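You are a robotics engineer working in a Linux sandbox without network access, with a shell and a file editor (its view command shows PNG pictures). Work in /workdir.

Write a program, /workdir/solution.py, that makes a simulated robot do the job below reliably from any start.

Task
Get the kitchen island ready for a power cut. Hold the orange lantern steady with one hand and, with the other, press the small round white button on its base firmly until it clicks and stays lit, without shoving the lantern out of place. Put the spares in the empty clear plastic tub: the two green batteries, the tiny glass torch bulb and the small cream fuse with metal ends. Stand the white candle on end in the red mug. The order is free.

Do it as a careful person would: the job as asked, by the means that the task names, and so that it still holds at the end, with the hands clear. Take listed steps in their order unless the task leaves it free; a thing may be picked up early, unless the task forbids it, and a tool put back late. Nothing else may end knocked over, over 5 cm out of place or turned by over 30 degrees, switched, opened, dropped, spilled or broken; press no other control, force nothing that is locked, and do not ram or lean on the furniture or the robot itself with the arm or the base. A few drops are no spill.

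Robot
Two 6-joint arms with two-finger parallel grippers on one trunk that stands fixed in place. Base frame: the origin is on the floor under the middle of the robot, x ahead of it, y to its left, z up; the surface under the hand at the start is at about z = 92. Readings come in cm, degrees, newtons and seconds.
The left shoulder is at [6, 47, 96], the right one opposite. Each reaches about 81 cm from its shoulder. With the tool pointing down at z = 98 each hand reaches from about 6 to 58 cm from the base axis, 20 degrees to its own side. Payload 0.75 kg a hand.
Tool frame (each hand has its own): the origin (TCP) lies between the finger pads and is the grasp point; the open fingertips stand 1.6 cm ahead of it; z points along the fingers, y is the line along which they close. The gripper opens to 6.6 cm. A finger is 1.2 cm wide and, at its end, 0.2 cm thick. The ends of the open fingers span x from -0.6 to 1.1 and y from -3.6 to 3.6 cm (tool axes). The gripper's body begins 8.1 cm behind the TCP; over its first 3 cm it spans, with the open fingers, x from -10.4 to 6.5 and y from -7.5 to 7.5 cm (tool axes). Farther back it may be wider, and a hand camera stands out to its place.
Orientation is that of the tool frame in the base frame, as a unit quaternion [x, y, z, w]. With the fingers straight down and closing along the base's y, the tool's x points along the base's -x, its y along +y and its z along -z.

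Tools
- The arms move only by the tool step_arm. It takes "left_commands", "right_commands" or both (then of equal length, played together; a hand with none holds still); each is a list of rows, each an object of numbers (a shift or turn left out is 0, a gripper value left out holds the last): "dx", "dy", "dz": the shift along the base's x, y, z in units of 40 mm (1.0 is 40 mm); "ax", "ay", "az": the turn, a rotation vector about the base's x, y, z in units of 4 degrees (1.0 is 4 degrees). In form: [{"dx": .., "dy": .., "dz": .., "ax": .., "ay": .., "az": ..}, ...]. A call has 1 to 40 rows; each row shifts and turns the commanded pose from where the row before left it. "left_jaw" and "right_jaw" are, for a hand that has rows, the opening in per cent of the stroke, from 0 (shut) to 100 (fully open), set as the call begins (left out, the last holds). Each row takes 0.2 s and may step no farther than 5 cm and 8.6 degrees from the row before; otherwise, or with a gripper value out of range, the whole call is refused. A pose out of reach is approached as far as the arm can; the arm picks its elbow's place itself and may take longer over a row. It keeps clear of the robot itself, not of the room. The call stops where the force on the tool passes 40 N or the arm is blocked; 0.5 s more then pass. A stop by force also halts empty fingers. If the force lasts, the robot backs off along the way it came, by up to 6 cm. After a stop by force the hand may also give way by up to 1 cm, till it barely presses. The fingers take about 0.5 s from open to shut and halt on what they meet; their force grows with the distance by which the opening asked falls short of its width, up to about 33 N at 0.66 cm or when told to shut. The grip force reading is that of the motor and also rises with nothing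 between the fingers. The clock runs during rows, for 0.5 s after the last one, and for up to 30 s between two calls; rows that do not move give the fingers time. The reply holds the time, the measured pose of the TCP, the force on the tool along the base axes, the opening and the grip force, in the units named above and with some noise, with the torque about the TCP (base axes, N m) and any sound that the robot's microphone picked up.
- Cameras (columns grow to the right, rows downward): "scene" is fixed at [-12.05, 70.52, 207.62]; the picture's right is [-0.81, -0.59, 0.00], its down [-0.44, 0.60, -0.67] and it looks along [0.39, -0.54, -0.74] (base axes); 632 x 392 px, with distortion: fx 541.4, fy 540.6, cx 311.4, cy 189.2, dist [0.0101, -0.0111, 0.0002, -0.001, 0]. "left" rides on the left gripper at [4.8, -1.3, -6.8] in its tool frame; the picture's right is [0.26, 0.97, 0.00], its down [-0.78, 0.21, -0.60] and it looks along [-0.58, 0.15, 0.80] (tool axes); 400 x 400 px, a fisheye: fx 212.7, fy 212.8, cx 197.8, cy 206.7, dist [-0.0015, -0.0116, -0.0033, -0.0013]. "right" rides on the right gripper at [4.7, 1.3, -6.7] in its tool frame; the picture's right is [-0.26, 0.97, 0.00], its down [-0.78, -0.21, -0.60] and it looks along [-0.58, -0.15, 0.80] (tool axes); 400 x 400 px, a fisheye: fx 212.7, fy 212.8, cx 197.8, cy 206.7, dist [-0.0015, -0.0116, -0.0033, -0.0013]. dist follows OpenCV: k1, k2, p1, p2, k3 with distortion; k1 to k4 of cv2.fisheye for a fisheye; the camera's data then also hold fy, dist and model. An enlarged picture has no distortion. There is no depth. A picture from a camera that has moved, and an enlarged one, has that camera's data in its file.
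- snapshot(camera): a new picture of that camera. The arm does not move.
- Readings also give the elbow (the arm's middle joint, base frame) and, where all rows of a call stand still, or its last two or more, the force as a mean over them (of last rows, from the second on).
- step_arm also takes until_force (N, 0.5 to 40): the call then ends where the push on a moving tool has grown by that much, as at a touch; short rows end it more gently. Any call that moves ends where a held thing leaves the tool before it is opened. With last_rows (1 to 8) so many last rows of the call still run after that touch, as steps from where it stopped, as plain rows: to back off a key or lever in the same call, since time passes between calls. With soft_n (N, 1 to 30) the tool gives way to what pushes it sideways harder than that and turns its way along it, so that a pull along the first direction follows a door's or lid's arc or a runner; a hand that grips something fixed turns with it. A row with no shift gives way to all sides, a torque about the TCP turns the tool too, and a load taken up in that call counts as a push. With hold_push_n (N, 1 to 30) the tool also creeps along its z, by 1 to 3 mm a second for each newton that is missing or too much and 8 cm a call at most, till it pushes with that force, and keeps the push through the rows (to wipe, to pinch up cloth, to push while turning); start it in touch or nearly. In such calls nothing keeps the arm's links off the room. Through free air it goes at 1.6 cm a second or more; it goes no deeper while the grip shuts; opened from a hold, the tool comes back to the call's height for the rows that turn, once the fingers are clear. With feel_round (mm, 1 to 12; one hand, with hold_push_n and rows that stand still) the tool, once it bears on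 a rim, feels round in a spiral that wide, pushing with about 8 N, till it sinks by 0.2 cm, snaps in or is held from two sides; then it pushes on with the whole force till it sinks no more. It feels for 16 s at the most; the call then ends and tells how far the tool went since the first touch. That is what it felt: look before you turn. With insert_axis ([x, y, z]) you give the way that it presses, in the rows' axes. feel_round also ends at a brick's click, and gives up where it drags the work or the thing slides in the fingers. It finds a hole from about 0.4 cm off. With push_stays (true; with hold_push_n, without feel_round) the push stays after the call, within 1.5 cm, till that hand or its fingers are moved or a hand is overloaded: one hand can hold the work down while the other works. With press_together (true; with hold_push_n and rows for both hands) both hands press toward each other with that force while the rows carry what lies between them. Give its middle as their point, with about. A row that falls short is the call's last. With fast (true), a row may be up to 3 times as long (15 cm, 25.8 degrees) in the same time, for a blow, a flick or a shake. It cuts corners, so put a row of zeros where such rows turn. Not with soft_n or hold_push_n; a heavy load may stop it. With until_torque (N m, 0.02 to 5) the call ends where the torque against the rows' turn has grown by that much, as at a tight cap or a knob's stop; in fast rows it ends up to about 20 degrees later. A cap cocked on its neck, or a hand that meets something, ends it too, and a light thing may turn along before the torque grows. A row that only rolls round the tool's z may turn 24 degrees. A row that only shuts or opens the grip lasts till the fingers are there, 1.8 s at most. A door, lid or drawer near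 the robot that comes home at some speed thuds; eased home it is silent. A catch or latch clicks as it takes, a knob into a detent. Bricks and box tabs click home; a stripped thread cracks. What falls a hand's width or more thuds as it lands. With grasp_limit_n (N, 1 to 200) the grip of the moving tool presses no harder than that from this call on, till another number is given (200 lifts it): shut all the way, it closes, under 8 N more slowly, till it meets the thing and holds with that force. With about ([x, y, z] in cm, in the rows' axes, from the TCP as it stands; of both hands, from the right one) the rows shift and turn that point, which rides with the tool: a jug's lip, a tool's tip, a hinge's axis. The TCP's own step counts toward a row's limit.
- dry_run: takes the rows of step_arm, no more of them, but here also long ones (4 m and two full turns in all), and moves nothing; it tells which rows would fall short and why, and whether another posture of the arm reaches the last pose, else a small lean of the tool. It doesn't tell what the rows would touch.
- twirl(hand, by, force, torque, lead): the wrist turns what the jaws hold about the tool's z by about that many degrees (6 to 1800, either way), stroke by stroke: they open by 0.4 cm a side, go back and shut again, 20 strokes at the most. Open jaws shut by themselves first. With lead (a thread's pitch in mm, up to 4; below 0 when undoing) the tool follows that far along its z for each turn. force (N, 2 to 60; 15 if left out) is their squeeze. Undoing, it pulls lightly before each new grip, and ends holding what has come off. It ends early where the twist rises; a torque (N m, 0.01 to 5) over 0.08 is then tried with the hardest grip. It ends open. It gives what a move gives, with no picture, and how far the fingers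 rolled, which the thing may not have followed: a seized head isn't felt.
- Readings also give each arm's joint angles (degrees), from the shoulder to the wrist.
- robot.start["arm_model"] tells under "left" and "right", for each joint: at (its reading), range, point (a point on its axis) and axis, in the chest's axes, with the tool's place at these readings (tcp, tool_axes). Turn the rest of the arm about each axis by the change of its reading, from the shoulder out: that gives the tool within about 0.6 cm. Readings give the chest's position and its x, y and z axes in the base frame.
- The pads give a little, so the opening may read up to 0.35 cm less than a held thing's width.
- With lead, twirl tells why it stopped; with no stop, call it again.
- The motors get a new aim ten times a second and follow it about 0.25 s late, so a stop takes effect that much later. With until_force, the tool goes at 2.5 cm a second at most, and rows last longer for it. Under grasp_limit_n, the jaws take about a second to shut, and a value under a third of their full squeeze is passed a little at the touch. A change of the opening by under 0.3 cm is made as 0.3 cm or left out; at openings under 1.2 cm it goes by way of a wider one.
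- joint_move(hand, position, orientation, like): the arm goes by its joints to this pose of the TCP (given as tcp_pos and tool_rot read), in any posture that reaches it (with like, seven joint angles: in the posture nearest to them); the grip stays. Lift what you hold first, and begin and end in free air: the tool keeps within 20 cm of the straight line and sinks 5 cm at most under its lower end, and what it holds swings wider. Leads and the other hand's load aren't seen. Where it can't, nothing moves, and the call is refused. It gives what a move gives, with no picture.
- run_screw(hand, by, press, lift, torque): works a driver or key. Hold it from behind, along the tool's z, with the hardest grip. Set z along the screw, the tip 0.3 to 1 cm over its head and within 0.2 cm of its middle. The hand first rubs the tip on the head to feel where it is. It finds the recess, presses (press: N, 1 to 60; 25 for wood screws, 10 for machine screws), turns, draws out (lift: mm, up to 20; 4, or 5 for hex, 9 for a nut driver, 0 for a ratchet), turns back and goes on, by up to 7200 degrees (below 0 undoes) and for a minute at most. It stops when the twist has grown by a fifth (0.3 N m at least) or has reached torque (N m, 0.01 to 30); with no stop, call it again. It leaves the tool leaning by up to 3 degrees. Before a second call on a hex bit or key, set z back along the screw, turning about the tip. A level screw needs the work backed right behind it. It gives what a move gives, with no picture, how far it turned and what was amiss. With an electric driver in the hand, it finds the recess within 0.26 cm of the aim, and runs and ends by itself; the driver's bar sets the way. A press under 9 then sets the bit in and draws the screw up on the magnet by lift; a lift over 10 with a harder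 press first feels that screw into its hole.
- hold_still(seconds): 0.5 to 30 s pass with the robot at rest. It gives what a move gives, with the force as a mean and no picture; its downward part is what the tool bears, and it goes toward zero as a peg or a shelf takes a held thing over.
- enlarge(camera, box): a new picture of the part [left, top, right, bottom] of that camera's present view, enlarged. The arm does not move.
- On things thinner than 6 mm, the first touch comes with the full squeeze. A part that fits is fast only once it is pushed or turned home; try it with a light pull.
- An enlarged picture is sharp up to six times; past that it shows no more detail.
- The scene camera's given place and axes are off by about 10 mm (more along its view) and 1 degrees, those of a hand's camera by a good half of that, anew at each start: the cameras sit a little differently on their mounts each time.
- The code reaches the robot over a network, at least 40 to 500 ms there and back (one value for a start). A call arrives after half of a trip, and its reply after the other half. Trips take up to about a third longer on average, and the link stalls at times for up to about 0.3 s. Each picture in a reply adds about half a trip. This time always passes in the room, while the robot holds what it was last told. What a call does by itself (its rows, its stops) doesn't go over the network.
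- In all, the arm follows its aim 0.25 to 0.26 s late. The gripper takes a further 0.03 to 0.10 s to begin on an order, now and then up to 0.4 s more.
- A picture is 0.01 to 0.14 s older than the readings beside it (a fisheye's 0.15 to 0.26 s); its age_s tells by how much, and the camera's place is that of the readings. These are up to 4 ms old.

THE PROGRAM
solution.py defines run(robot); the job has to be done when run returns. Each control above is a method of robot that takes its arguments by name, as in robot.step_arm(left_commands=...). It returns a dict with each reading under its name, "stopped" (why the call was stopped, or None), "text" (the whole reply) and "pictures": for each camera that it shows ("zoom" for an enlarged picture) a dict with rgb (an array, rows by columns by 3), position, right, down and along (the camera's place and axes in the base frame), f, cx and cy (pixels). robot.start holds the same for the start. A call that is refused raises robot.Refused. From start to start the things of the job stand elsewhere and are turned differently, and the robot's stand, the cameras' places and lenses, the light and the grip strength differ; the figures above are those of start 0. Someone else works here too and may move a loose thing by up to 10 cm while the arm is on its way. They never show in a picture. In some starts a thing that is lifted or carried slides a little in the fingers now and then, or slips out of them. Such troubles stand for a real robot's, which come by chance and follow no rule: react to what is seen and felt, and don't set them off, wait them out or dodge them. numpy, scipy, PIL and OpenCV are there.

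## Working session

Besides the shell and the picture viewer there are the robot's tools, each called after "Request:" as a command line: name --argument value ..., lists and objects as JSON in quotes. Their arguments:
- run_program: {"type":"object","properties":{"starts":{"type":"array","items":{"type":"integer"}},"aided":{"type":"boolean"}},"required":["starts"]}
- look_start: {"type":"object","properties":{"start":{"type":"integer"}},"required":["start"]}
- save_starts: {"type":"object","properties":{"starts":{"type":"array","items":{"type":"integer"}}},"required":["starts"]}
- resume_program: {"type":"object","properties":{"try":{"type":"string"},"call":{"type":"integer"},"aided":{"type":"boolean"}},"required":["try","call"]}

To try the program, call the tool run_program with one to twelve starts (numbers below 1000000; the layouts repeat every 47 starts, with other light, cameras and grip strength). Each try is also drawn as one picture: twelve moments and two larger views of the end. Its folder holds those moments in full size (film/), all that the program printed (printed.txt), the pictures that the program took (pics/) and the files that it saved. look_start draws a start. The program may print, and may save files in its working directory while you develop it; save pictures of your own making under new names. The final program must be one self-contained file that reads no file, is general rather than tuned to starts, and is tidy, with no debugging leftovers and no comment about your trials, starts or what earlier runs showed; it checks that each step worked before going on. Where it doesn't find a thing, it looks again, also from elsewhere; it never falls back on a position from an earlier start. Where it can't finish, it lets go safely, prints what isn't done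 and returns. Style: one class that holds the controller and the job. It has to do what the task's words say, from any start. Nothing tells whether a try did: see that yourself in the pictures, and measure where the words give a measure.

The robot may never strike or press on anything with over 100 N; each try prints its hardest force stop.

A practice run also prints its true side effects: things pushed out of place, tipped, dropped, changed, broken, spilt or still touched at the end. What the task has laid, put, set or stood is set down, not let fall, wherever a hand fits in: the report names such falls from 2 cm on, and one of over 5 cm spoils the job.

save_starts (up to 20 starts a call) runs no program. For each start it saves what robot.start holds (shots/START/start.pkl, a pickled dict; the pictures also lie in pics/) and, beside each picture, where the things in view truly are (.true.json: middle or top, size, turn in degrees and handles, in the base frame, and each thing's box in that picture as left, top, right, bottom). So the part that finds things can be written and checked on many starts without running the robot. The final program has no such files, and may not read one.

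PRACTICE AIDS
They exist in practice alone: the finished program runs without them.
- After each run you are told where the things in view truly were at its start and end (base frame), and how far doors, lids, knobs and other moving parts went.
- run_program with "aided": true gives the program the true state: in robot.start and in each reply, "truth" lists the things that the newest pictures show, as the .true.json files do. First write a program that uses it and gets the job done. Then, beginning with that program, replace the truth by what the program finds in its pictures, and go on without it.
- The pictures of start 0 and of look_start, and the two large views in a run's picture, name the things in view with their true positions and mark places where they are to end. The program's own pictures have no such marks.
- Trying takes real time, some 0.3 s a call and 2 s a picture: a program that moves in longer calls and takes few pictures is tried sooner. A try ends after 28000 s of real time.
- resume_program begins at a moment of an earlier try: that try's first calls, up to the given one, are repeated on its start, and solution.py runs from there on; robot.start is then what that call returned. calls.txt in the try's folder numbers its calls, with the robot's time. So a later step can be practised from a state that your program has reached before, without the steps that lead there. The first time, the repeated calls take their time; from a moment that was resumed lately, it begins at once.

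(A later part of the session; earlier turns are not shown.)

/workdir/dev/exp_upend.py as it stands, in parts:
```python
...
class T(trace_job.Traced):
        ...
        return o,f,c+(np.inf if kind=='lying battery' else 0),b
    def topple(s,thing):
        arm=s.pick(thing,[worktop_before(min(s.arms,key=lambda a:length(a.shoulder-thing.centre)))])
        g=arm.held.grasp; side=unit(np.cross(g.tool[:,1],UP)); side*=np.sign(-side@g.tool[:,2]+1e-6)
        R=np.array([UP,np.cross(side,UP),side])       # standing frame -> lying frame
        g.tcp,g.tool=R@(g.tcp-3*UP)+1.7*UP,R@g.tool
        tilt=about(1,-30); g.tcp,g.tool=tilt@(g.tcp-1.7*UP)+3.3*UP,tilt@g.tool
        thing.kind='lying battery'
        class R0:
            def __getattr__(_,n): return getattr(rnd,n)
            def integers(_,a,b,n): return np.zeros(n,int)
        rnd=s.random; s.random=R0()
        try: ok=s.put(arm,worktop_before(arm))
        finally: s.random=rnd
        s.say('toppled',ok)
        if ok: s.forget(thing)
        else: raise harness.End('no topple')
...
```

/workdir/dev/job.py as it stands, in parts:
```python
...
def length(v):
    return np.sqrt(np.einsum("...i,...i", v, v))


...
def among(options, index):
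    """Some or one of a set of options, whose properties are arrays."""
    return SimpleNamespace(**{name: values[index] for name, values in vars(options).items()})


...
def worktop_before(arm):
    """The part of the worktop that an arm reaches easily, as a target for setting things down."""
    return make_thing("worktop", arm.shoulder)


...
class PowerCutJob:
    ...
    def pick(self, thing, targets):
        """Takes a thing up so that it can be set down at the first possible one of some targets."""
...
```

Request:
run_program --starts '[331,332,333]' --aided true

```text
start 331: the program ran to its end; ended at 386 s after 195 calls; force stops 0; side effects: none; picture: runs/045_start331/film.png
truly, at the start (base frame, cm): wind-up lantern middle [48.9, -12.1, 105.4], turned 57.0 degrees; lantern switch middle [54.2, -15.5, 96.5], slid to -0.0 (shut 0.0, open 0.4); torch battery middle [37.4, 9.3, 95.0], turned 55.0 degrees; food tub middle [51.9, 11.5, 95.5], turned -15.0 degrees; torch battery middle [46.3, 26.6, 95.0], turned 151.0 degrees; torch bulb middle [32.5, 3.8, 92.6], turned 120.0 degrees; cartridge fuse middle [35.8, 25.5, 92.7], turned 93.0 degrees; household candle middle [36.0, -22.0, 93.0], turned 180.0 degrees; red mug middle [43.0, -38.3, 96.5], turned -28.0 degrees; sugar cane stick middle [59.2, 48.0, 93.4], turned -176.0 degrees; sugar cane stick middle [62.8, 48.0, 93.4], turned -4.0 degrees; juice glass middle [62.0, 30.0, 96.8], turned 90.0 degrees; juice glass middle [62.0, -28.0, 96.8], turned 90.0 degrees; sugar cane stick middle [66.8, 48.0, 93.4], turned -4.0 degrees; fried plantain piece middle [67.6, -48.4, 93.9], turned 90.0 degrees; fried plantain piece middle [67.6, -43.6, 93.9], turned 90.0 degrees
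truly, at the end (base frame, cm): wind-up lantern middle [48.9, -12.1, 105.4], turned 57.0 degrees; lantern switch middle [54.2, -15.5, 96.5], slid to -0.0 (shut 0.0, open 0.4); torch battery middle [55.2, 12.0, 95.4], turned -86.0 degrees; food tub middle [51.9, 11.5, 95.5], turned -15.0 degrees; torch battery middle [51.1, 12.3, 95.4], turned 99.0 degrees; torch bulb middle [32.5, 3.8, 92.6], turned 120.0 degrees; cartridge fuse middle [35.8, 25.5, 92.7], turned 93.0 degrees; household candle middle [36.0, -22.0, 93.0], turned 180.0 degrees; red mug middle [43.0, -38.3, 96.5], turned -28.0 degrees; sugar cane stick middle [59.2, 48.0, 93.4], turned -175.0 degrees
truly, parts that move: lantern switch slides from 0 (shut) to 4 (open) mm: -0 at the start, -0 to -0 on the way, -0 at the end; island gadget cupboard right drawer slides from 0 (shut) to 300 (open) mm: 0 at the start, 0 to 0 on the way, 0 at the end; cane mill crank turns from 0 (shut) to 360 (open) degrees: -0 at the start, -0 to -0 on the way, -0 at the end; lantern crank turns from 0 (shut) to 360 (open) degrees: 0 at the start, 0 to 0 on the way, 0 at the end; island gadget cupboard left drawer slides from 0 (shut) to 300 (open) mm: 0 at the start, 0 to 0 on the way, 0 at the end; island bowl cupboard right drawer slides from 0 (shut) to 300 (open) mm: 0 at the start, 0 to 0 on the way, 0 at the end; island bowl cupboard left drawer slides from 0 (shut) to 300 (open) mm: 0 at the start, 0 to 0 on the way, 0 at the end

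start 332: the program ran to its end; ended at 90 s after 39 calls; force stops 0; side effects: battery is still touched; picture: runs/045_start332/film.png
truly, at the start (base frame, cm): wind-up lantern middle [55.7, -4.0, 105.4], turned 176.0 degrees; torch battery middle [45.4, 40.9, 95.0], turned -134.0 degrees; food tub middle [54.9, 15.6, 95.5], turned -31.0 degrees; torch battery middle [50.8, 31.3, 95.0], turned 123.0 degrees; torch bulb middle [40.9, 15.1, 92.6], turned 180.0 degrees; cartridge fuse middle [36.3, 19.5, 92.7], turned -25.0 degrees; household candle middle [43.5, -20.3, 93.0], turned 71.0 degrees; red mug middle [49.7, -31.7, 96.5], turned 167.0 degrees; lantern crank middle [46.8, -3.3, 95.5], turned to 0.0 degrees (shut 0.0, open 360.0)
truly, at the end (base frame, cm): wind-up lantern middle [55.7, -4.0, 105.4], turned 176.0 degrees; torch battery middle [45.2, 41.2, 102.1], turned -134.0 degrees; food tub middle [54.9, 15.6, 95.5], turned -31.0 degrees; torch battery middle [50.8, 31.3, 95.0], turned 123.0 degrees; torch bulb middle [40.9, 15.1, 92.6], turned 180.0 degrees; cartridge fuse middle [36.3, 19.5, 92.7], turned -25.0 degrees; household candle middle [43.5, -20.3, 93.0], turned 71.0 degrees; red mug middle [49.7, -31.7, 96.5], turned 167.0 degrees; juice glass middle [67.0, 35.0, 96.8], turned 90.0 degrees; sugar cane stick middle [64.2, 53.0, 93.4], turned -176.0 degrees; sugar cane stick middle [67.8, 53.0, 93.4], turned -4.0 degrees; sugar cane stick middle [71.8, 53.0, 93.4], turned -4.0 degrees; island bowl cupboard right drawer middle [51.8, 25.4, 76.8], slid to 0.0 (shut 0.0, open 30.0); coconut piece middle [68.7, 19.7, 93.1], turned 105.0 degrees; coconut piece middle [73.3, 19.7, 93.1], turned 87.0 degrees; prep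 dish middle [71.0, 17.0, 93.2], turned 90.0 degrees
truly, parts that move: lantern crank turns from 0 (shut) to 360 (open) degrees: 0 at the start, 0 to 0 on the way, 0 at the end; lantern switch slides from 0 (shut) to 4 (open) mm: -0 at the start, -0 to -0 on the way, -0 at the end; island bowl cupboard right drawer slides from 0 (shut) to 300 (open) mm: 0 at the start, 0 to 0 on the way, 0 at the end; island gadget cupboard right drawer slides from 0 (shut) to 300 (open) mm: 0 at the start, 0 to 0 on the way, 0 at the end; island gadget cupboard left drawer slides from 0 (shut) to 300 (open) mm: 0 at the start, 0 to 0 on the way, 0 at the end
aborted

start 333: the program ran to its end; ended at 74 s after 35 calls; force stops 0; side effects: battery is still touched; picture: runs/045_start333/film.png
truly, at the start (base frame, cm): wind-up lantern middle [48.1, -21.1, 105.4], turned 67.0 degrees; torch battery middle [36.6, 23.7, 95.0], turned -20.0 degrees; food tub middle [52.3, 9.0, 95.5], turned 0.0 degrees; torch battery middle [44.9, 37.2, 95.0], turned -37.0 degrees; torch bulb middle [33.9, -2.1, 92.6], turned -145.0 degrees; cartridge fuse middle [32.9, 11.6, 92.7], turned -102.0 degrees; household candle middle [33.6, -20.3, 93.0], turned 157.0 degrees; red mug middle [43.8, -39.0, 96.5], turned 107.0 degrees; sugar cane stick middle [59.2, 48.0, 93.4], turned -176.0 degrees; sugar cane stick middle [62.8, 48.0, 93.4], turned -4.0 degrees; juice glass middle [62.0, 30.0, 96.8], turned 90.0 degrees
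truly, at the end (base frame, cm): wind-up lantern middle [48.1, -21.1, 105.4], turned 67.0 degrees; torch battery middle [36.5, 23.9, 102.1], turned -20.0 degrees; food tub middle [52.3, 9.0, 95.5], turned 0.0 degrees; torch battery middle [44.9, 37.2, 95.0], turned -37.0 degrees; torch bulb middle [33.9, -2.1, 92.6], turned -145.0 degrees; cartridge fuse middle [32.9, 11.6, 92.7], turned -102.0 degrees; household candle middle [33.6, -20.3, 93.0], turned 157.0 degrees; red mug middle [43.8, -39.0, 96.5], turned 107.0 degrees; juice glass middle [62.0, 30.0, 96.8], turned 90.0 degrees; island bowl cupboard right drawer middle [46.8, 20.4, 76.8], slid to 0.0 (shut 0.0, open 30.0); coconut piece middle [63.7, 14.7, 93.1], turned 105.0 degrees; coconut piece middle [63.7, 9.3, 93.1], turned 96.0 degrees; prep dish middle [66.0, 12.0, 93.2], turned 90.0 degrees; coconut piece middle [68.3, 14.7, 93.1], turned 87.0 degrees; sugar cane stick middle [59.2, 48.0, 93.4], turned -176.0 degrees; coconut piece middle [68.3, 9.3, 93.1], turned 78.0 degrees
truly, parts that move: lantern switch slides from 0 (shut) to 4 (open) mm: -0 at the start, -0 to -0 on the way, -0 at the end; cane mill crank turns from 0 (shut) to 360 (open) degrees: -0 at the start, -0 to -0 on the way, -0 at the end; island bowl cupboard left drawer slides from 0 (shut) to 300 (open) mm: 0 at the start, 0 to 0 on the way, 0 at the end; island bowl cupboard right drawer slides from 0 (shut) to 300 (open) mm: 0 at the start, 0 to 0 on the way, 0 at the end; lantern crank turns from 0 (shut) to 360 (open) degrees: 0 at the start, 0 to 0 on the way, 0 at the end; island gadget cupboard right drawer slides from 0 (shut) to 300 (open) mm: 0 at the start, 0 to 0 on the way, 0 at the end; island gadget cupboard left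 drawer slides from 0 (shut) to 300 (open) mm: 0 at the start, 0 to 0 on the way, 0 at the end
aborted
```

```bash
cd /workdir; cp dev/final_v1.py solution.py; grep -E "SETBACK|toppled|RESULT|detect|lowered|worktop [0-9]|release|confirm (lying )?battery" runs/045_start331/log.txt | cut -c1-170 | head -60
```

```text
  28     62s  plan left 1460 grasps -> worktop 2.6 at [47.25 38.13  0.  ] z [ 0.1  -0.03 -0.99] roll 0.00
  28     62s  plan right 418 grasps -> worktop 8.4 at [39.68 14.27  0.  ] z [ 0.16  0.75 -0.64] roll 0.00
  31     73s   confirm battery(37.4,8.9,0.0,30) -> battery(37.4,8.9,0.0,30) 0.54 reg err(0.0,-0.4,-25) z3.0 t0
  33     76s   confirm battery(37.4,8.9,0.0,30) -> battery(37.5,8.9,0.0,30) 0.54 reg err(0.1,-0.4,-25) z3.0 t0
  37     83s  plan left 1 grasps -> worktop 14.7 at [40.88 38.6   0.  ] z [ 0.02  0.81 -0.59] roll -0.00
  44     97s  lowered [-0.12  0.   -0.03] width 3.28
  44     97s  release left 4.4
  47    102s toppled True
  54    114s detect battery ('battery(41.0,36.0,0.0,0)', 0.59, 'err(-0.1,-1.7,1) z1.7 t90')
  54    114s detect lying battery ('lying battery(40.9,37.4,0.0,89)', 0.82, 'err(-0.2,-0.3,90) z1.7 t90')
  56    117s   plan left 1394 grasps -> worktop 5.3 at [48.71 43.37  3.  ] z [ 0.31 -0.52 -0.8 ] roll 0.01
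  59    129s    confirm lying battery(40.9,37.4,0.0,89) -> lying battery(41.0,37.0,0.0,89) 0.49 reg err(-0.1,-0.7,90) z1.7 t90
  62    133s    confirm lying battery(41.0,37.0,0.0,89) -> lying battery(41.2,37.2,0.0,94) 0.50 reg err(0.1,-0.5,95) z1.7 t90
  66    140s   plan left 1 grasps -> worktop 4.3 at [38.87 41.27  3.  ] z [ 0.02 -0.6  -0.8 ] roll 0.01
  77    161s   lowered [-0.04 -0.08  0.05] width 3.24
  77    161s   release left 4.4
  80    166s SETBACK the battery has to be gripped anew
  86    182s    confirm battery(46.2,26.2,0.0,0) -> battery(46.2,26.1,0.0,0) 0.75 reg err(-0.1,-0.5,-151) z3.0 t0
  88    185s    confirm battery(46.2,26.1,0.0,0) -> battery(46.2,26.1,0.0,0) 0.74 reg err(-0.1,-0.5,-151) z3.0 t0
 105    213s   lowered [ 0.14 -0.    0.09] width 3.24
 105    213s   release left 4.4
 113    228s   detect battery ('battery(50.9,11.9,0.0,0)', 0.72, 'err(-0.2,-0.5,-99) z3.4 t0')
 113    228s   detect lying battery ('lying battery(51.0,12.7,0.0,-91)', 0.64, 'err(-0.1,0.3,170) z3.4 t0')
 113    228s RESULT True
 115    231s  plan left 1493 grasps -> worktop 2.2 at [46.64 33.17  0.  ] z [ 0.   -0.02 -1.  ] roll 0.00
 118    241s   confirm battery(38.8,42.9,0.0,135) -> battery(38.8,42.9,0.0,135) 0.65 reg err(-0.3,-0.4,-38) z3.0 t180
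 120    243s   confirm battery(38.8,42.9,0.0,135) -> battery(38.8,42.9,0.0,135) 0.64 reg err(-0.3,-0.4,-38) z3.0 t180
 125    252s  plan left 1 grasps -> worktop 12.8 at [44.62 44.8   0.  ] z [ 0.29  0.81 -0.52] roll -0.00
 132    266s  lowered [ 0.13 -0.17  0.07] width 3.24
 132    266s  release left 4.4
 135    271s toppled True
 142    281s detect battery None
 142    281s detect lying battery ('lying battery(43.7,43.2,0.0,70)', 0.73, 'err(-0.2,-0.6,-89) z1.7 t90')
 144    284s   plan left 1404 grasps -> worktop 5.3 at [50.67 34.11  3.  ] z [ 0.59  0.54 -0.61] roll 0.01
 147    295s    confirm lying battery(43.7,43.2,0.0,70) -> lying battery(43.9,43.5,0.0,68) 0.93 reg err(-0.0,-0.3,-91) z1.7 t90
 149    298s    confirm lying battery(43.9,43.5,0.0,68) -> lying battery(43.9,43.5,0.0,69) 0.91 reg err(-0.0,-0.3,-90) z1.7 t90
 153    305s   plan left 1 grasps -> worktop 4.2 at [45.86 40.03  3.  ] z [-0.12 -0.79 -0.61] roll 0.01
 160    323s   lowered [ 0.01 -0.1   0.6 ] width 3.24
 160    323s   release left 4.4
 163    328s SETBACK the battery has to be gripped anew
 169    341s    confirm battery(46.1,41.6,0.0,-176) -> battery(46.3,41.4,0.0,-176) 0.66 reg err(-0.1,-0.4,-175) z3.0 t0
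 172    344s    confirm battery(46.3,41.4,0.0,-176) -> battery(46.3,41.2,0.0,-176) 0.67 reg err(-0.1,-0.6,-175) z3.0 t0
 187    368s   lowered [ 0.11 -0.05  0.72] width 3.24
 187    368s   release left 4.4
 195    385s   detect battery ('battery(55.0,11.7,0.0,68)', 0.63, 'err(-0.2,-0.3,154) z3.4 t0')
 195    385s   detect lying battery ('lying battery(54.9,12.1,0.0,79)', 0.55, 'err(-0.3,0.1,165) z3.4 t0')
 195    385s   detect battery ('battery(51.1,11.9,0.0,0)', 0.77, 'err(0.0,-0.4,-99) z3.4 t0')
 195    385s   detect lying battery ('lying battery(52.2,12.0,0.0,-12)', 0.74, 'err(1.1,-0.3,-111) z3.4 t0')
 195    385s RESULT True
```

```bash
cd /workdir; python3 - <<'E'
s=open('dev/exp_upend.py').read()
s=s.replace('''    def topple(s,thing):
        arm=s.pick(thing,[worktop_before(min(s.arms,key=lambda a:length(a.shoulder-thing.centre)))])
''','''    leaning=False
    def rate_grasps(s,*a,**k):
        g=super().rate_grasps(*a,**k)
        return among(g,np.abs(g.tool[:,2,0])>0.45) if s.leaning else g
    def topple(s,thing):
        s.leaning=True
        try: arm=s.pick(thing,[worktop_before(min(s.arms,key=lambda a:length(a.shoulder-thing.centre)))])
        finally: s.leaning=False
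''')
open('dev/exp_upend.py','w').write(s)
E
cp dev/exp_upend.py solution.py
```

```text
(no output)
```

Request:
run_program --starts '[332,333,334,335]' --aided true

```text
start 332: the program ran to its end; ended at 481 s after 229 calls; force stops 0; side effects: none; picture: runs/046_start332/film.png
truly, at the start (base frame, cm): wind-up lantern middle [55.7, -4.0, 105.4], turned 176.0 degrees; torch battery middle [45.4, 40.9, 95.0], turned -134.0 degrees; food tub middle [54.9, 15.6, 95.5], turned -31.0 degrees; torch battery middle [50.8, 31.3, 95.0], turned 123.0 degrees; torch bulb middle [40.9, 15.1, 92.6], turned 180.0 degrees; cartridge fuse middle [36.3, 19.5, 92.7], turned -25.0 degrees; household candle middle [43.5, -20.3, 93.0], turned 71.0 degrees; red mug middle [49.7, -31.7, 96.5], turned 167.0 degrees; lantern crank middle [46.8, -3.3, 95.5], turned to 0.0 degrees (shut 0.0, open 360.0)
truly, at the end (base frame, cm): wind-up lantern middle [55.7, -4.0, 105.4], turned 176.0 degrees; lantern switch middle [56.2, 2.3, 96.5], slid to -0.0 (shut 0.0, open 0.4); torch battery middle [47.0, 29.5, 93.7], turned 177.0 degrees; food tub middle [54.9, 15.6, 95.5], turned -31.0 degrees; torch battery middle [54.2, 16.6, 95.4], turned 55.0 degrees; torch bulb middle [40.9, 15.1, 92.6], turned 180.0 degrees; cartridge fuse middle [36.3, 19.5, 92.7], turned -25.0 degrees; household candle middle [43.5, -20.3, 93.0], turned 71.0 degrees; red mug middle [49.7, -31.7, 96.5], turned 167.0 degrees; juice glass middle [67.0, 35.0, 96.8], turned 90.0 degrees; coconut piece middle [68.7, 19.7, 93.1], turned 105.0 degrees; island bowl cupboard right drawer middle [51.8, 25.4, 76.8], slid to 0.0 (shut 0.0, open 30.0); coconut piece middle [68.7, 14.3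, 93.1], turned 96.0 degrees; prep dish middle [71.0, 17.0, 93.2], turned 90.0 degrees; coconut piece middle [73.3, 19.7, 93.1], turned 87.0 degrees; sugar cane stick middle [64.2, 53.0, 93.4], turned -176.0 degrees
truly, parts that move: lantern crank turns from 0 (shut) to 360 (open) degrees: 0 at the start, 0 to 0 on the way, 0 at the end; lantern switch slides from 0 (shut) to 4 (open) mm: -0 at the start, -0 to -0 on the way, -0 at the end; island bowl cupboard right drawer slides from 0 (shut) to 300 (open) mm: 0 at the start, 0 to 0 on the way, 0 at the end; island gadget cupboard right drawer slides from 0 (shut) to 300 (open) mm: 0 at the start, 0 to 0 on the way, 0 at the end; island gadget cupboard left drawer slides from 0 (shut) to 300 (open) mm: 0 at the start, 0 to 0 on the way, 0 at the end

start 333: the program ran to its end; ended at 303 s after 164 calls; force stops 0; side effects: none; picture: runs/046_start333/film.png
truly, at the start (base frame, cm): wind-up lantern middle [48.1, -21.1, 105.4], turned 67.0 degrees; torch battery middle [36.6, 23.7, 95.0], turned -20.0 degrees; food tub middle [52.3, 9.0, 95.5], turned 0.0 degrees; torch battery middle [44.9, 37.2, 95.0], turned -37.0 degrees; torch bulb middle [33.9, -2.1, 92.6], turned -145.0 degrees; cartridge fuse middle [32.9, 11.6, 92.7], turned -102.0 degrees; household candle middle [33.6, -20.3, 93.0], turned 157.0 degrees; red mug middle [43.8, -39.0, 96.5], turned 107.0 degrees; sugar cane stick middle [59.2, 48.0, 93.4], turned -176.0 degrees; sugar cane stick middle [62.8, 48.0, 93.4], turned -4.0 degrees; juice glass middle [62.0, 30.0, 96.8], turned 90.0 degrees
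truly, at the end (base frame, cm): wind-up lantern middle [48.1, -21.1, 105.4], turned 67.0 degrees; lantern switch middle [53.9, -23.6, 96.5], slid to -0.0 (shut 0.0, open 0.4); torch battery middle [51.4, 12.4, 95.4], turned -75.0 degrees; food tub middle [52.3, 9.0, 95.5], turned 0.0 degrees; torch battery middle [53.4, 7.6, 95.4], turned -110.0 degrees; torch bulb middle [33.9, -2.1, 92.6], turned -145.0 degrees; cartridge fuse middle [32.9, 11.6, 92.7], turned -102.0 degrees; household candle middle [33.6, -20.3, 93.0], turned 157.0 degrees; red mug middle [43.8, -39.0, 96.5], turned 107.0 degrees; sugar cane stick middle [59.2, 48.0, 93.4], turned -176.0 degrees
truly, parts that move: lantern switch slides from 0 (shut) to 4 (open) mm: -0 at the start, -0 to -0 on the way, -0 at the end; cane mill crank turns from 0 (shut) to 360 (open) degrees: -0 at the start, -0 to -0 on the way, -0 at the end; island bowl cupboard left drawer slides from 0 (shut) to 300 (open) mm: 0 at the start, 0 to 0 on the way, 0 at the end; island bowl cupboard right drawer slides from 0 (shut) to 300 (open) mm: 0 at the start, 0 to 0 on the way, 0 at the end; lantern crank turns from 0 (shut) to 360 (open) degrees: 0 at the start, 0 to 0 on the way, 0 at the end; island gadget cupboard right drawer slides from 0 (shut) to 300 (open) mm: 0 at the start, 0 to 0 on the way, 0 at the end; island gadget cupboard left drawer slides from 0 (shut) to 300 (open) mm: 0 at the start, 0 to 0 on the way, 0 at the end

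start 334: the program ran to its end; ended at 346 s after 206 calls; force stops 0; side effects: none; picture: runs/046_start334/film.png
truly, at the start (base frame, cm): wind-up lantern middle [50.2, 7.1, 105.4], turned -100.0 degrees; lantern switch middle [43.9, 8.2, 96.5], slid to -0.0 (shut 0.0, open 0.4); torch battery middle [39.3, 42.9, 95.0], turned 106.0 degrees; food tub middle [54.6, 30.9, 95.5], turned 1.0 degrees; torch battery middle [45.3, 43.3, 95.0], turned 118.0 degrees; torch bulb middle [57.2, 17.9, 92.6], turned -115.0 degrees; cartridge fuse middle [38.2, 34.9, 92.7], turned -45.0 degrees; household candle middle [38.7, -11.3, 93.0], turned -155.0 degrees; red mug middle [44.6, -29.8, 96.5], turned -123.0 degrees; lantern crank middle [48.7, -1.7, 95.5], turned to 0.0 degrees (shut 0.0, open 360.0); island gadget cupboard right drawer middle [51.8, -46.6, 76.8], slid to 0.0 (shut 0.0, open 30.0)
truly, at the end (base frame, cm): wind-up lantern middle [50.2, 7.1, 105.4], turned -100.0 degrees; lantern switch middle [43.9, 8.2, 96.5], slid to -0.0 (shut 0.0, open 0.4); torch battery middle [52.5, 30.9, 95.4], turned 94.0 degrees; food tub middle [54.9, 30.8, 95.5], turned 1.0 degrees; torch battery middle [57.2, 30.0, 95.4], turned 108.0 degrees; torch bulb middle [57.2, 17.9, 92.6], turned -115.0 degrees; cartridge fuse middle [38.2, 34.9, 92.7], turned -45.0 degrees; household candle middle [38.7, -11.3, 93.0], turned -155.0 degrees; red mug middle [44.6, -29.8, 96.5], turned -123.0 degrees
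truly, parts that move: lantern switch slides from 0 (shut) to 4 (open) mm: -0 at the start, -0 to -0 on the way, -0 at the end; lantern crank turns from 0 (shut) to 360 (open) degrees: 0 at the start, 0 to 0 on the way, 0 at the end; island gadget cupboard right drawer slides from 0 (shut) to 300 (open) mm: 0 at the start, 0 to 0 on the way, 0 at the end; island gadget cupboard left drawer slides from 0 (shut) to 300 (open) mm: 0 at the start, 0 to 0 on the way, 0 at the end; island bowl cupboard right drawer slides from 0 (shut) to 300 (open) mm: 0 at the start, 0 to 0 on the way, 0 at the end

start 335: the program ran to its end; ended at 336 s after 195 calls; force stops 0; side effects: none; picture: runs/046_start335/film.png
truly, at the start (base frame, cm): wind-up lantern middle [64.3, -9.8, 105.4], turned -77.0 degrees; torch battery middle [48.2, 37.2, 95.0], turned -35.0 degrees; food tub middle [66.2, 15.0, 95.5], turned -98.0 degrees; torch battery middle [58.4, 25.6, 95.0], turned 72.0 degrees; torch bulb middle [53.5, 13.8, 92.6], turned -117.0 degrees; cartridge fuse middle [55.4, 20.6, 92.7], turned 92.0 degrees; household candle middle [52.1, -10.1, 93.0], turned -174.0 degrees; red mug middle [61.6, -42.6, 96.5], turned -76.0 degrees
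truly, at the end (base frame, cm): wind-up lantern middle [64.3, -9.8, 105.4], turned -77.0 degrees; lantern switch middle [58.1, -11.2, 96.5], slid to -0.0 (shut 0.0, open 0.4); torch battery middle [67.9, 13.7, 95.4], turned -130.0 degrees; food tub middle [66.1, 15.2, 95.5], turned -99.0 degrees; torch battery middle [64.9, 16.9, 95.4], turned 61.0 degrees; torch bulb middle [53.5, 13.8, 92.6], turned -117.0 degrees; cartridge fuse middle [55.4, 20.6, 92.7], turned 92.0 degrees; household candle middle [52.1, -10.1, 93.0], turned -174.0 degrees; red mug middle [61.6, -42.6, 96.5], turned -76.0 degrees
truly, parts that move: lantern switch slides from 0 (shut) to 4 (open) mm: -0 at the start, -0 to -0 on the way, -0 at the end; island bowl cupboard right drawer slides from 0 (shut) to 300 (open) mm: 0 at the start, 0 to 0 on the way, 0 at the end; lantern crank turns from 0 (shut) to 360 (open) degrees: 0 at the start, 0 to 0 on the way, 0 at the end; island gadget cupboard right drawer slides from 0 (shut) to 300 (open) mm: 0 at the start, 0 to 0 on the way, 0 at the end; island gadget cupboard left drawer slides from 0 (shut) to 300 (open) mm: 0 at the start, 0 to 0 on the way, 0 at the end; island bowl cupboard left drawer slides from 0 (shut) to 300 (open) mm: 0 at the start, 0 to 0 on the way, 0 at the end
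```

```bash
cd /workdir; cp dev/final_v1.py solution.py; for n in 332 333 334 335; do echo == $n; grep -E "SETBACK|toppled|RESULT|lowered|ABORT|confirm battery" runs/046_start$n/log.txt | cut -c1-130 | awk '!/confirm/ || ++c%2==0'; done
```

```text
== 332
  35     82s   confirm battery(45.1,40.7,0.0,0) -> battery(45.0,40.7,0.0,0) 0.64 reg err(-0.4,-0.2,134) z3.0 t0
  46    106s  lowered [ 0.09 -0.01  0.05] width 3.26
  49    112s toppled True
  76    172s   lowered [ 0.09 -0.04  0.21] width 3.25
  79    177s SETBACK the battery has to be gripped anew
  87    196s    confirm battery(50.5,31.1,0.0,8) -> battery(50.5,31.1,0.0,8) 0.52 reg err(-0.3,-0.2,-116) z3.0 t0
 104    224s   lowered [ 0.2  -0.02 -0.02] width 3.26
 112    245s RESULT True
 120    261s   confirm battery(50.0,40.0,0.0,133) -> battery(50.0,40.1,0.0,133) 0.43 reg err(0.6,-1.3,28) z3.0 t180
 123    267s SETBACK the grip on the battery failed
 133    289s   confirm battery(49.3,41.4,0.0,133) -> battery(49.2,41.3,0.0,133) 0.75 reg err(-0.4,-0.2,26) z3.0 t180
 144    312s  lowered [ 0.1   0.08 -0.08] width 3.27
 147    317s toppled True
 172    377s   lowered [0.08 0.06 0.06] width 3.26
 175    382s SETBACK the battery has to be gripped anew
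 184    402s    confirm battery(50.4,36.0,0.0,172) -> battery(50.3,36.0,0.0,172) 0.52 reg err(0.8,0.8,-76) z3.0 t180
 195    422s SETBACK something is in the left hand's way
 205    437s SETBACK something is in the left hand's way
 215    454s SETBACK something is in the left hand's way
 226    475s   lowered [ 0.06 -0.07 -0.19] width 2.9
 229    480s SETBACK the battery has to be gripped anew
 229    480s RESULT False
== 333
  32     68s   confirm battery(36.5,23.4,0.0,0) -> battery(36.6,23.4,0.0,0) 0.44 reg err(0.0,-0.3,20) z3.0 t0
  44     90s  lowered [0.11 0.03 0.04] width 3.26
  47     94s toppled True
  76    148s   lowered [ 0.21 -0.23  0.16] width 3.25
  79    153s SETBACK the battery has to be gripped anew
  87    169s    confirm battery(44.8,36.8,0.0,22) -> battery(44.8,36.7,0.0,22) 0.66 reg err(-0.1,-0.5,60) z3.0 t0
 101    190s   lowered [-0.   -0.04 -0.14] width 3.25
 109    205s RESULT True
 116    217s   confirm battery(36.1,26.6,0.0,131) -> battery(36.1,26.6,0.0,131) 0.10 reg err(0.5,3.8,-141) z3.0 t0
 119    222s SETBACK the grip on the battery failed
 128    242s   confirm battery(36.1,26.6,0.0,131) -> battery(36.1,26.6,0.0,131) 0.11 reg err(0.5,3.8,-141) z3.0 t0
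 128    242s SETBACK the battery does not show where it was
 142    266s    confirm battery(35.4,22.4,0.0,0) -> battery(35.3,22.4,0.0,0) 0.48 reg err(-0.3,-0.4,88) z3.0 t0
 156    285s   lowered [ 0.09  0.11 -0.22] width 3.25
 164    303s RESULT True
== 334
  36     67s   confirm battery(39.3,43.1,0.0,-30) -> battery(39.3,42.9,0.0,-30) 0.68 reg err(-0.0,-0.0,-136) z3.0 t0
  47     85s  lowered [-0.05 -0.07 -0.02] width 3.25
  50     89s toppled True
  75    136s   lowered [-0.03  0.06  0.02] width 3.25
  78    140s SETBACK the battery has to be gripped anew
  86    154s    confirm battery(45.5,43.5,0.0,112) -> battery(45.4,43.5,0.0,112) 0.34 reg err(0.1,0.2,-6) z3.0 t0
 105    180s   lowered [ 0.17 -0.06 -0.11] width 3.25
 113    196s RESULT True
 120    208s   confirm battery(40.3,20.1,0.0,-40) -> battery(40.4,20.1,0.0,-40) 0.48 reg err(0.2,0.1,-96) z3.0 t0
 131    226s  lowered [ 0.02 -0.03  0.04] width 3.26
 134    231s toppled True
 162    282s   lowered [ 0.08 -0.08  0.09] width 3.26
 165    289s SETBACK the battery has to be gripped anew
 173    302s    confirm battery(50.1,45.7,0.0,175) -> battery(50.1,45.7,0.0,175) 0.52 reg err(0.0,0.3,29) z3.0 t0
 198    332s   lowered [ 0.31 -0.09 -0.11] width 3.26
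 206    346s RESULT True
== 335
  38     68s   confirm battery(48.3,37.6,0.0,60) -> battery(48.3,37.5,0.0,60) 0.40 reg err(0.1,0.3,95) z3.0 t0
  50     87s  lowered [0.01 0.17 0.05] width 3.25
  53     92s toppled True
  80    142s   lowered [0.15 0.07 0.21] width 3.24
  83    146s SETBACK the battery has to be gripped anew
  92    163s    confirm battery(58.6,25.8,0.0,52) -> battery(58.6,25.8,0.0,52) 0.50 reg err(0.2,0.2,-20) z3.0 t0
 106    183s   lowered [-0.13 -0.13 -0.29] width 3.25
 114    197s RESULT True
 121    210s   confirm battery(51.9,44.8,0.0,157) -> battery(51.9,44.9,0.0,157) 0.69 reg err(0.2,0.4,-166) z3.0 t0
 132    229s  lowered [-0.05  0.01  0.01] width 3.28
 135    233s toppled True
 163    281s   lowered [ 0.12  0.12 -0.02] width 3.26
 166    286s SETBACK the battery has to be gripped anew
 174    302s    confirm battery(53.2,40.8,0.0,-99) -> battery(53.3,40.7,0.0,-99) 0.55 reg err(0.4,0.2,15) z3.0 t180
 187    323s   lowered [-0.04 -0.03 -0.15] width 3.25
 195    336s RESULT True
```

```bash
cd /workdir; md5sum solution.py dev/final_v1.py; awk '$1>=56 && $1<=130' runs/046_start333/log.txt | grep -v "plan " | cut -c1-170 | head -44; echo; awk '$1>=160 && $1<=230' runs/046_start332/log.txt | grep -v "plan " | cut -c1-170 | head -40
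```

```text
10e6f986a9f7e6a7ec217181994a6116  solution.py
10e6f986a9f7e6a7ec217181994a6116  dev/final_v1.py
  56    109s deliver battery tub 1
  56    109s  check_delivery tub
  56    109s  pick lying battery .
  56    109s   take left lying battery *
  57    116s    jaw left 5.2 -> 5.16 F 0.2 tip [26.61 47.1  26.59] z [ 0.34 -0.   -0.94] q [ -0. -35.  95.   0. 100.   0.]
  59    120s    confirm lying battery(39.0,25.2,0.0,121) -> lying battery(39.1,25.0,0.0,122) 0.61 reg err(-0.1,-0.5,90) z1.7 t90
  62    123s    confirm lying battery(39.1,25.0,0.0,122) -> lying battery(39.1,25.0,0.0,122) 0.49 reg err(-0.1,-0.5,90) z1.7 t90
  64    126s    jaw left 0 -> 3.28 F 33.4 tip [39.68 24.32  0.75] z [ 0.41 -0.6  -0.69] q [-22.  -5. 133. -67.  26.  91.]
  66    130s  put left tub
  66    130s  put left worktop
  76    148s   lowered [ 0.21 -0.23  0.16] width 3.25
  76    148s   release left 4.4
  77    150s    jaw left 4.4 -> 4.45 F 0.1 tip [37.8 26.7  1.7] z [ 0.32 -0.61 -0.72] q [-15.  -9. 134. -57.  37. -92.]
  79    153s SETBACK the battery has to be gripped anew
  79    153s recover
  82    160s deliver battery tub 1
  82    160s  check_delivery tub
  82    160s  pick battery .
  82    160s   take left battery *
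  83    164s    jaw left 5.6 -> 5.55 F 0.1 tip [26.7  46.77 26.88] z [ 0.35 -0.   -0.94] q [  0. -35.  94.   0. 101.  -0.]
  85    167s    confirm battery(44.8,36.7,0.0,22) -> battery(44.8,36.8,0.0,22) 0.66 reg err(-0.1,-0.4,60) z3.0 t0
  87    169s    confirm battery(44.8,36.8,0.0,22) -> battery(44.8,36.7,0.0,22) 0.66 reg err(-0.1,-0.5,60) z3.0 t0
  89    173s    jaw left 0 -> 3.25 F 32.9 tip [45.08 37.41  3.98] z [ 0.32  0.57 -0.76] q [ -34.   11.  103.   42.   75. -109.]
  91    176s  put left tub
  94    181s   confirm tub(52.4,8.8,0.0,0) -> tub(52.4,8.6,0.0,-0) 0.80 reg err(0.1,-0.4,-0) z3.5 t0
 101    190s   lowered [-0.   -0.04 -0.14] width 3.25
 101    190s   release left 4.4
 102    191s    jaw left 4.4 -> 4.45 F 0.0 tip [53.88  7.2   4.29] z [ 0.63 -0.14 -0.76] q [-47.  32.  68.  30.  49. -48.]
 105    196s  check_delivery tub
 109    205s   confirm tub(52.4,8.6,0.0,-0) -> tub(52.3,8.9,0.0,1) 0.65 reg err(-0.0,-0.1,1) z3.5 t0
 109    205s   detect battery ('battery(53.1,7.1,0.0,0)', 0.48, 'err(-0.3,-0.5,110) z3.4 t0')
 109    205s   detect lying battery ('lying battery(53.9,7.7,0.0,90)', 0.48, 'err(0.5,0.1,-160) z3.4 t0')
 109    205s   shows_inside battery(53.1,7.1,0.0,0) True err(-0.3,-0.5,110) z3.4 t0
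 109    205s RESULT True
 109    205s recover
 111    207s pick battery .
 111    207s  take left battery *
 112    212s   jaw left 5.6 -> 5.55 F 0.1 tip [26.55 46.74 26.99] z [ 0.34 -0.   -0.94] q [  0. -35.  94.  -0. 101.  -0.]
 114    215s   confirm battery(37.5,27.4,0.0,131) -> battery(36.1,26.6,0.0,131) 0.39 reg err(0.5,3.8,-141) z3.1 t0
 116    217s   confirm battery(36.1,26.6,0.0,131) -> battery(36.1,26.6,0.0,131) 0.10 reg err(0.5,3.8,-141) z3.0 t0
 118    221s   jaw left 0 -> 0.0 F 25.5 tip [36.18 27.01  3.76] z [ 0.18  0.46 -0.87] q [ -48.   11.   98.   26.   86. -122.]
 119    222s   jaw left 5.6 -> 5.6 F 0.1 tip [36.21 27.05  3.75] z [ 0.18  0.46 -0.87] q [ -48.   11.   98.   26.   86. -122.]
 119    222s SETBACK the grip on the battery failed
 119    222s recover

 161    351s    confirm lying battery(46.9,32.5,0.0,61) -> lying battery(46.9,32.6,0.0,62) 0.69 reg err(-0.4,-0.1,-90) z1.7 t90
 163    355s    jaw left 0 -> 3.26 F 31.7 tip [46.49 31.81  0.84] z [-0.32 -0.61 -0.73] q [ -2.  29.  83. -38.  91. -57.]
 165    359s  put left tub
 165    359s  put left worktop
 172    377s   lowered [0.08 0.06 0.06] width 3.26
 172    377s   release left 4.4
 173    378s    jaw left 4.4 -> 4.36 F 0.1 tip [48.54 34.37  2.14] z [-0.29 -0.67 -0.69] q [  2.  31.  77. -41.  95. 121.]
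 175    382s SETBACK the battery has to be gripped anew
 175    382s recover
 178    390s deliver battery tub 2
 178    390s  check_delivery tub
 178    390s  pick battery .
 178    390s   take left battery *
 179    393s    jaw left 5.6 -> 5.55 F 0.1 tip [20.31 61.44 26.87] z [ 0.25  0.25 -0.94] q [ 45. -36.  95.  -0. 100.   0.]
 181    398s    confirm battery(48.9,35.1,0.0,172) -> battery(50.4,36.0,0.0,172) 0.54 reg err(0.9,0.8,-76) z3.0 t180
 184    402s    confirm battery(50.4,36.0,0.0,172) -> battery(50.3,36.0,0.0,172) 0.52 reg err(0.8,0.8,-76) z3.0 t180
 186    406s    jaw left 0 -> 2.92 F 31.7 tip [50.77 36.21  4.  ] z [ 0.48  0.23 -0.85] q [-25.   8. 103.  31.  52. -66.]
 188    409s  put left tub
 191    414s   confirm tub(54.7,14.9,0.0,-121) -> tub(54.8,15.0,0.0,-119) 0.81 UNREG err(-0.1,-0.6,-88) z3.5 t0
 195    422s SETBACK something is in the left hand's way
 195    422s recover
 198    426s deliver battery tub 2
 198    426s  check_delivery tub
 198    426s  put left tub
 201    430s   confirm tub(54.8,15.0,0.0,-119) -> tub(54.6,14.9,0.0,-123) 0.75 reg err(-0.3,-0.7,-92) z3.5 t0
 205    437s SETBACK something is in the left hand's way
 205    437s recover
 208    442s deliver battery tub 2
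 208    442s  check_delivery tub
 208    442s  put left tub
 211    446s   confirm tub(54.6,14.9,0.0,-123) -> tub(54.7,14.9,0.0,-120) 0.68 reg err(-0.2,-0.7,-89) z3.5 t0
 215    454s SETBACK something is in the left hand's way
 215    454s recover
 218    458s deliver battery tub 2
 218    458s  check_delivery tub
 218    458s  put left tub
 218    458s  put left worktop
 226    475s   lowered [ 0.06 -0.07 -0.19] width 2.9
 226    475s   release left 4.4
 227    477s    jaw left 4.4 -> 4.4 F 0.1 tip [46.73 29.45  3.7 ] z [ 0.01 -0.54 -0.84] q [ -9.  13.  96. -34.  69.  93.]
```

```bash
cd /workdir; sed -n 1,175p src/35_find.py
```

```text
# ---------------------------------------------------------- finding things

def ramp(value, low, high):
    return np.clip((value - low) / (high - low), 0, 1)


# How much a pixel has of each colour, from its log brightness, red/green and green/blue.
COLOURS = {
    "orange": lambda level, red, yellow: ramp(red, 0.22, 0.48) * ramp(yellow, 0.02, 0.25) * ramp(level, -1.9, -1.3),
    "red": lambda level, red, yellow: ramp(red, 0.15, 0.55) * ramp(yellow - 0.2 * red, 0.12, -0.08),
    "green": lambda level, red, yellow: ramp(red, -0.12, -0.4),
    "black": lambda level, red, yellow: ramp(level, -0.6, -1.5) * ramp(np.hypot(red, yellow), 0.7, 0.3),
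    "brass": lambda level, red, yellow: (ramp(yellow - 0.4 * level, 0.15, 0.6)
                                         * ramp(red, 0.65, 0.45) * ramp(red, -0.25, -0.05)),
    "cream": lambda level, red, yellow: ramp(yellow, 0.0, 0.16) * ramp(level, -0.35, -0.05) * ramp(red, 0.35, 0.2),
    "white": lambda level, red, yellow: 3 * ramp(level, -0.15, 0.7) * ramp(np.hypot(red, yellow), 0.35, 0.2),
    "pale": lambda level, red, yellow: ramp(red, 0.45, 0.22) * ramp(level, -1.5, -1.0),
    "wax": lambda level, red, yellow: ramp(red, 0.4, 0.2) * ramp(level, -1.1, -0.6) * ramp(yellow, -0.06, 0.0),
    "wood": lambda level, red, yellow: (ramp(red, 0.08, 0.22) * ramp(red, 0.55, 0.4)
                                        * ramp(yellow, 0.1, 0.27) * ramp(level, -1.3, -0.9)),
    "haze": lambda level, red, yellow: (2.5 * ramp(red + yellow, 0.08, -0.17)
                                        * ramp(np.hypot(red, yellow), 0.4, 0.25) * ramp(level, -0.9, -0.6)),
}

# How each kind looks, as cylinders (colour, weight, from, to, radius) in its own frame.
LOOKS = {
    "lantern": [("orange", 3, (0, 0, 19.4), (0, 0, 20.4), 5.3), ("orange", 3, (0, 0, 0.2), (0, 0, 10.6), 5.95),
                ("black", 1, (-3, 0, BAR), (3, 0, BAR), 0.5), ("black", 0.5, (-4.1, 0, 21), (-4.1, 0, 25.4), 0.5),
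                ("black", 0.5, (4.1, 0, 21), (4.1, 0, 25.4), 0.5), ("wood", 0.7, (8.1, 0, 2.6), (10.9, 0, 2.6), 1.0),
                ("pale", 0.3, (7.2, 0, 3.6), (7.2, 0, 8), 0.5), ("pale", 0.7, (0, -6, 4.5), BUTTON, 0.95)],
    "mug": [("red", 4, (0, 0, 0.3), (0, 0, 9), 3.85), ("red", 0.5, (4.4, 0, 7.5), (6.8, 0, 7.5), 0.55),
            ("red", 0.5, (7.2, 0, 3), (7.2, 0, 7), 0.5)],
    "tub": [("haze", 1, (0, 0, 0.3), (0, 0, TUB_HEIGHT), TUB_CORNER - 0.15)],
    "battery": [("green", 3, (0, 0, 0), (0, 0, 5.9), 1.68), ("pale", 0.5, (0, 0, 5.9), (0, 0, 6.1), 0.45)],
    "lying battery": [("green", 1, (-2.95, 0, 1.7), (2.95, 0, 1.7), 1.68)],
    "fuse": [("brass", 1, (1.4, 0, 0.7), (2.5, 0, 0.7), 0.68), ("brass", 1, (-2.5, 0, 0.7), (-1.4, 0, 0.7), 0.68),
             ("cream", 1.5, (-1.4, 0, 0.7), (1.4, 0, 0.7), 0.7)],
    "bulb": [("brass", 1.5, (-1.4, 0, 0.45), (-0.2, 0, 0.45), 0.46), ("white", 1, (0, 0, 0.6), (1.15, 0, 0.6), 0.52)],
    "candle": [("white", 3, (-8, 0, 1.05), (8, 0, 1.05), 1.03), ("white", 1, (-8, 0, 1.05), (-6.5, 0, 1.05), 1.03),
               ("white", 1, (6.5, 0, 1.05), (8, 0, 1.05), 1.03)],
    "standing candle": [("wax", 1, (0, 0, 6.5), (0, 0, 9.5), 1.03)],
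}
LOOKS["button"] = LOOKS["lantern"][-1:]

# The least likeness that counts as a find.
ENOUGH = {"lantern": 0.35, "mug": 0.28, "tub": 0.44, "battery": 0.33, "lying battery": 0.4, "fuse": 0.33,
          "bulb": 0.46, "candle": 0.55, "standing candle": 0.35, "button": 0.45}


def colour_map(view, colour):
    """Per pixel: how much it has of a colour, and whether it shows the room."""
    if colour not in view.cues:
        view.cues[colour] = np.dstack([COLOURS[colour](*np.moveaxis(tones(view), -1, 0)), view.seen]).astype(np.float32)
    return view.cues[colour]


def silhouette(start, end, radius, eyes, straight=0.0, fine=1):
    """Points on a cylinder's outline as each eye sees it, the ways out of it there, and the lengths they stand for.

    With straight, the cylinder is widened to a box with round corners. With fine, there are more points.
    """
    axis, middle, size = unit(end - start), (start + end) / 2, length(end - start)
    along = ((eyes - middle) @ axis)[:, None, None]
    aside = (eyes - middle)[:, None] - along * axis
    front = unit(aside)
    side = np.cross(axis, front)
    half = np.arccos(np.minimum((radius + straight) / length(aside)[..., None], 1))
    arc = np.linspace(-1, 1, 12 * (fine + bool(straight)) + 1)[1::2, None]
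    count = fine * int(np.clip(size / radius, 2, 6))
    pieces = []
    for sign in (-1, 1):
        faces = sign * along > size / 2
        span = np.where(faces, np.pi - half, half)
        angle = np.pi * faces + span * arc
        spokes = np.cos(angle) * front + np.sin(angle) * side
        pieces.append((sign * size / 2 * axis, spokes,
                       np.cross(axis, spokes) * (radius + straight) * 2 * span / len(arc)))
        spokes = np.repeat(np.cos(half) * front + sign * np.sin(half) * side, count, axis=1)
        pieces.append((np.linspace(-size / 2, size / 2, 2 * count + 1)[1::2, None] * axis, spokes,
                       np.broadcast_to(axis * size / count * (half > 0), spokes.shape)))
    offsets = np.hstack([shift + radius * spokes + straight * np.clip(2 * spokes, -1, 1)
                         for shift, spokes, _ in pieces])
    across = np.cross(np.hstack([piece[2] for piece in pieces]), unit(middle + offsets - eyes[:, None]))
    return middle + offsets, unit(across) * np.sign(np.sum(across * offsets, axis=-1, keepdims=True)), length(across)


def contrast(view, part, origins, facings, slack, straight=0.0):
    """For poses of a part: its colour's contrast across its outline, and how much of that the view shows."""
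    colour, _, start, end, radius = part
    eyes = np.einsum("ni,nij->nj", view.position - origins, facings)
    points, outward, lengths = silhouette(np.array(start, float), np.array(end, float), radius, eyes, straight)
    shares = lengths / (lengths.sum(1, keepdims=True) + 1e-9)
    pixel = length(eyes - start)[:, None, None] / view.focal[0]
    step = np.minimum(np.maximum(slack, 1.5 * pixel), 0.8 * (radius + straight))
    inner, outer = (sample(colour_map(view, colour), project(view, origins[:, None] + ends @ facings.swapaxes(1, 2)))
                    for ends in (points - step * outward, points + np.maximum(step, slack) * outward))
    shown = shares * inner[..., 1] * outer[..., 1] * np.minimum(0.3 * (radius + straight) / pixel[..., 0], 1)
    return np.sum(shown * np.clip(inner[..., 0] - outer[..., 0], -1, 1), axis=1), shown.sum(1)


def likeness(kind, views, origins, facings, slack):
    """How well a kind of thing at some poses fits the views, from 0 to 1."""
    score = 0
    for part in LOOKS[kind]:
        fits, shown = np.array([contrast(view, part, origins, facings, slack, TUB_STRAIGHT * (kind == "tub"))
                                for view in views]).swapaxes(0, 1)
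        trust = 0.3 + np.clip(fits / (shown + 0.05), 0, 1)
        score += part[1] * np.sum(trust * fits, axis=0) / np.maximum(np.sum(trust * shown, axis=0), 0.5)
    return score / sum(part[1] for part in LOOKS[kind])


def agreement(thing, views):
    """How well a thing's main part fits the view that it fits worst."""
    fits, shown = np.hstack([contrast(view, LOOKS[thing.kind][0], thing.centre[None], about(2, [thing.yaw]), 0.3)
                             for view in views])
    return np.min((fits + 0.1) / (shown + 0.15))


def size_of(kind):
    """The radius of a kind's main part, and how far its parts stand out from its middle."""
    if kind == "tub":
        return TUB_STRAIGHT, TUB_STRAIGHT + TUB_CORNER
    return LOOKS[kind][0][4], max(length(np.array(end[:2], float)) for part in LOOKS[kind] for end in part[2:4]) + 0.5


def climb(score, spread, slack, finest, random):
    """Finds the small change that scores best, by drawing changes round the best ones so far."""
    change = np.zeros(len(spread))
    for share in (1, 0.75, 0.55, 0.4, 0.3, 0.2):
        changes = change + share * np.array(spread) * random.normal(size=(150, len(spread)))
        scores = score(changes, max(share * slack, finest))
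        weights = np.exp(50 * (scores - scores.max()))
        change = weights @ changes / weights.sum()
    return change, float(score(change[None], 1.5 * finest)[0])


def settle(thing, views, spread, random, free_height=False, both_ends=True):
    """The thing at the pose nearby that fits the views best. The candle moves lengthwise only if both ends show."""
    kind, (radius, extent) = thing.kind, size_of(thing.kind)
    middle = on(thing, LOOKS[kind][0][2:4]).mean(0)
    views = [view for view in views if unit(middle - view.position) @ view.axes[:, 2] > 0.3]
    if not views:
        return make_thing(kind, thing.centre, thing.yaw)
    turns = kind not in ("battery", "standing candle", "button")
    spreads = spread * np.array([3 * both_ends if kind == "candle" else 1, 1, free_height, turns * 57 / extent])

    def scores(changes, slack):
        origins, facings = on(thing, changes[:, :3]), about(2, thing.yaw + changes[:, 3])
        return likeness(kind, views, origins, facings, slack) - 0.01 * changes[:, 2] ** 2

    change, score = climb(scores, spreads, 0.6 * spread, min(0.2 * radius, 0.3), random)
    return make_thing(kind, on(thing, change[:3]), wrap(thing.yaw + change[3]), score)


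def likeliest(kind, views, low, high, free, random):
    """The best fit of a kind of thing in a part of the worktop, or None; free tells which spots to try."""
    colour, _, start, end, _ = LOOKS[kind][0]
    radius, extent = size_of(kind)
    cell, core = min(0.7 * radius, 1.2), (np.array(start) + end) / 2
    spots = plane_grid(low, ((high - low) / cell).astype(int) + 1, core[2], cell)
    values = np.array([sample(colour_map(view, colour), project(view, spots)) for view in views])
    amount = np.sum(values[..., 0] * values[..., 1], axis=0) / (values[..., 1].sum(0) + 0.5)
    strength = (blur(amount, 0.4 * radius / cell) - 0.8 * blur(amount, 2 * radius / cell))[free(spots)]
    yaws = np.linspace(0, 360, int(np.clip(4 * extent / cell, 1, 24)), endpoint=False)
    cores = spots[free(spots)][np.argsort(-strength)[:int(2500 * cell ** -1.5 / len(yaws))]]

    def turned(cores, yaws, slack):
        origins, yaws = (cores[:, None] - about(2, yaws) @ core).reshape(-1, 3), np.tile(yaws, len(cores))
        return origins, yaws, likeness(kind, views, origins, about(2, yaws), slack)

    found = []
    origins, yaws, scores = turned(cores, yaws, 0.8 * cell) if len(cores) else (None, None, np.zeros(1))
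    while len(found) < 6 and scores.max() > 0.1:
```

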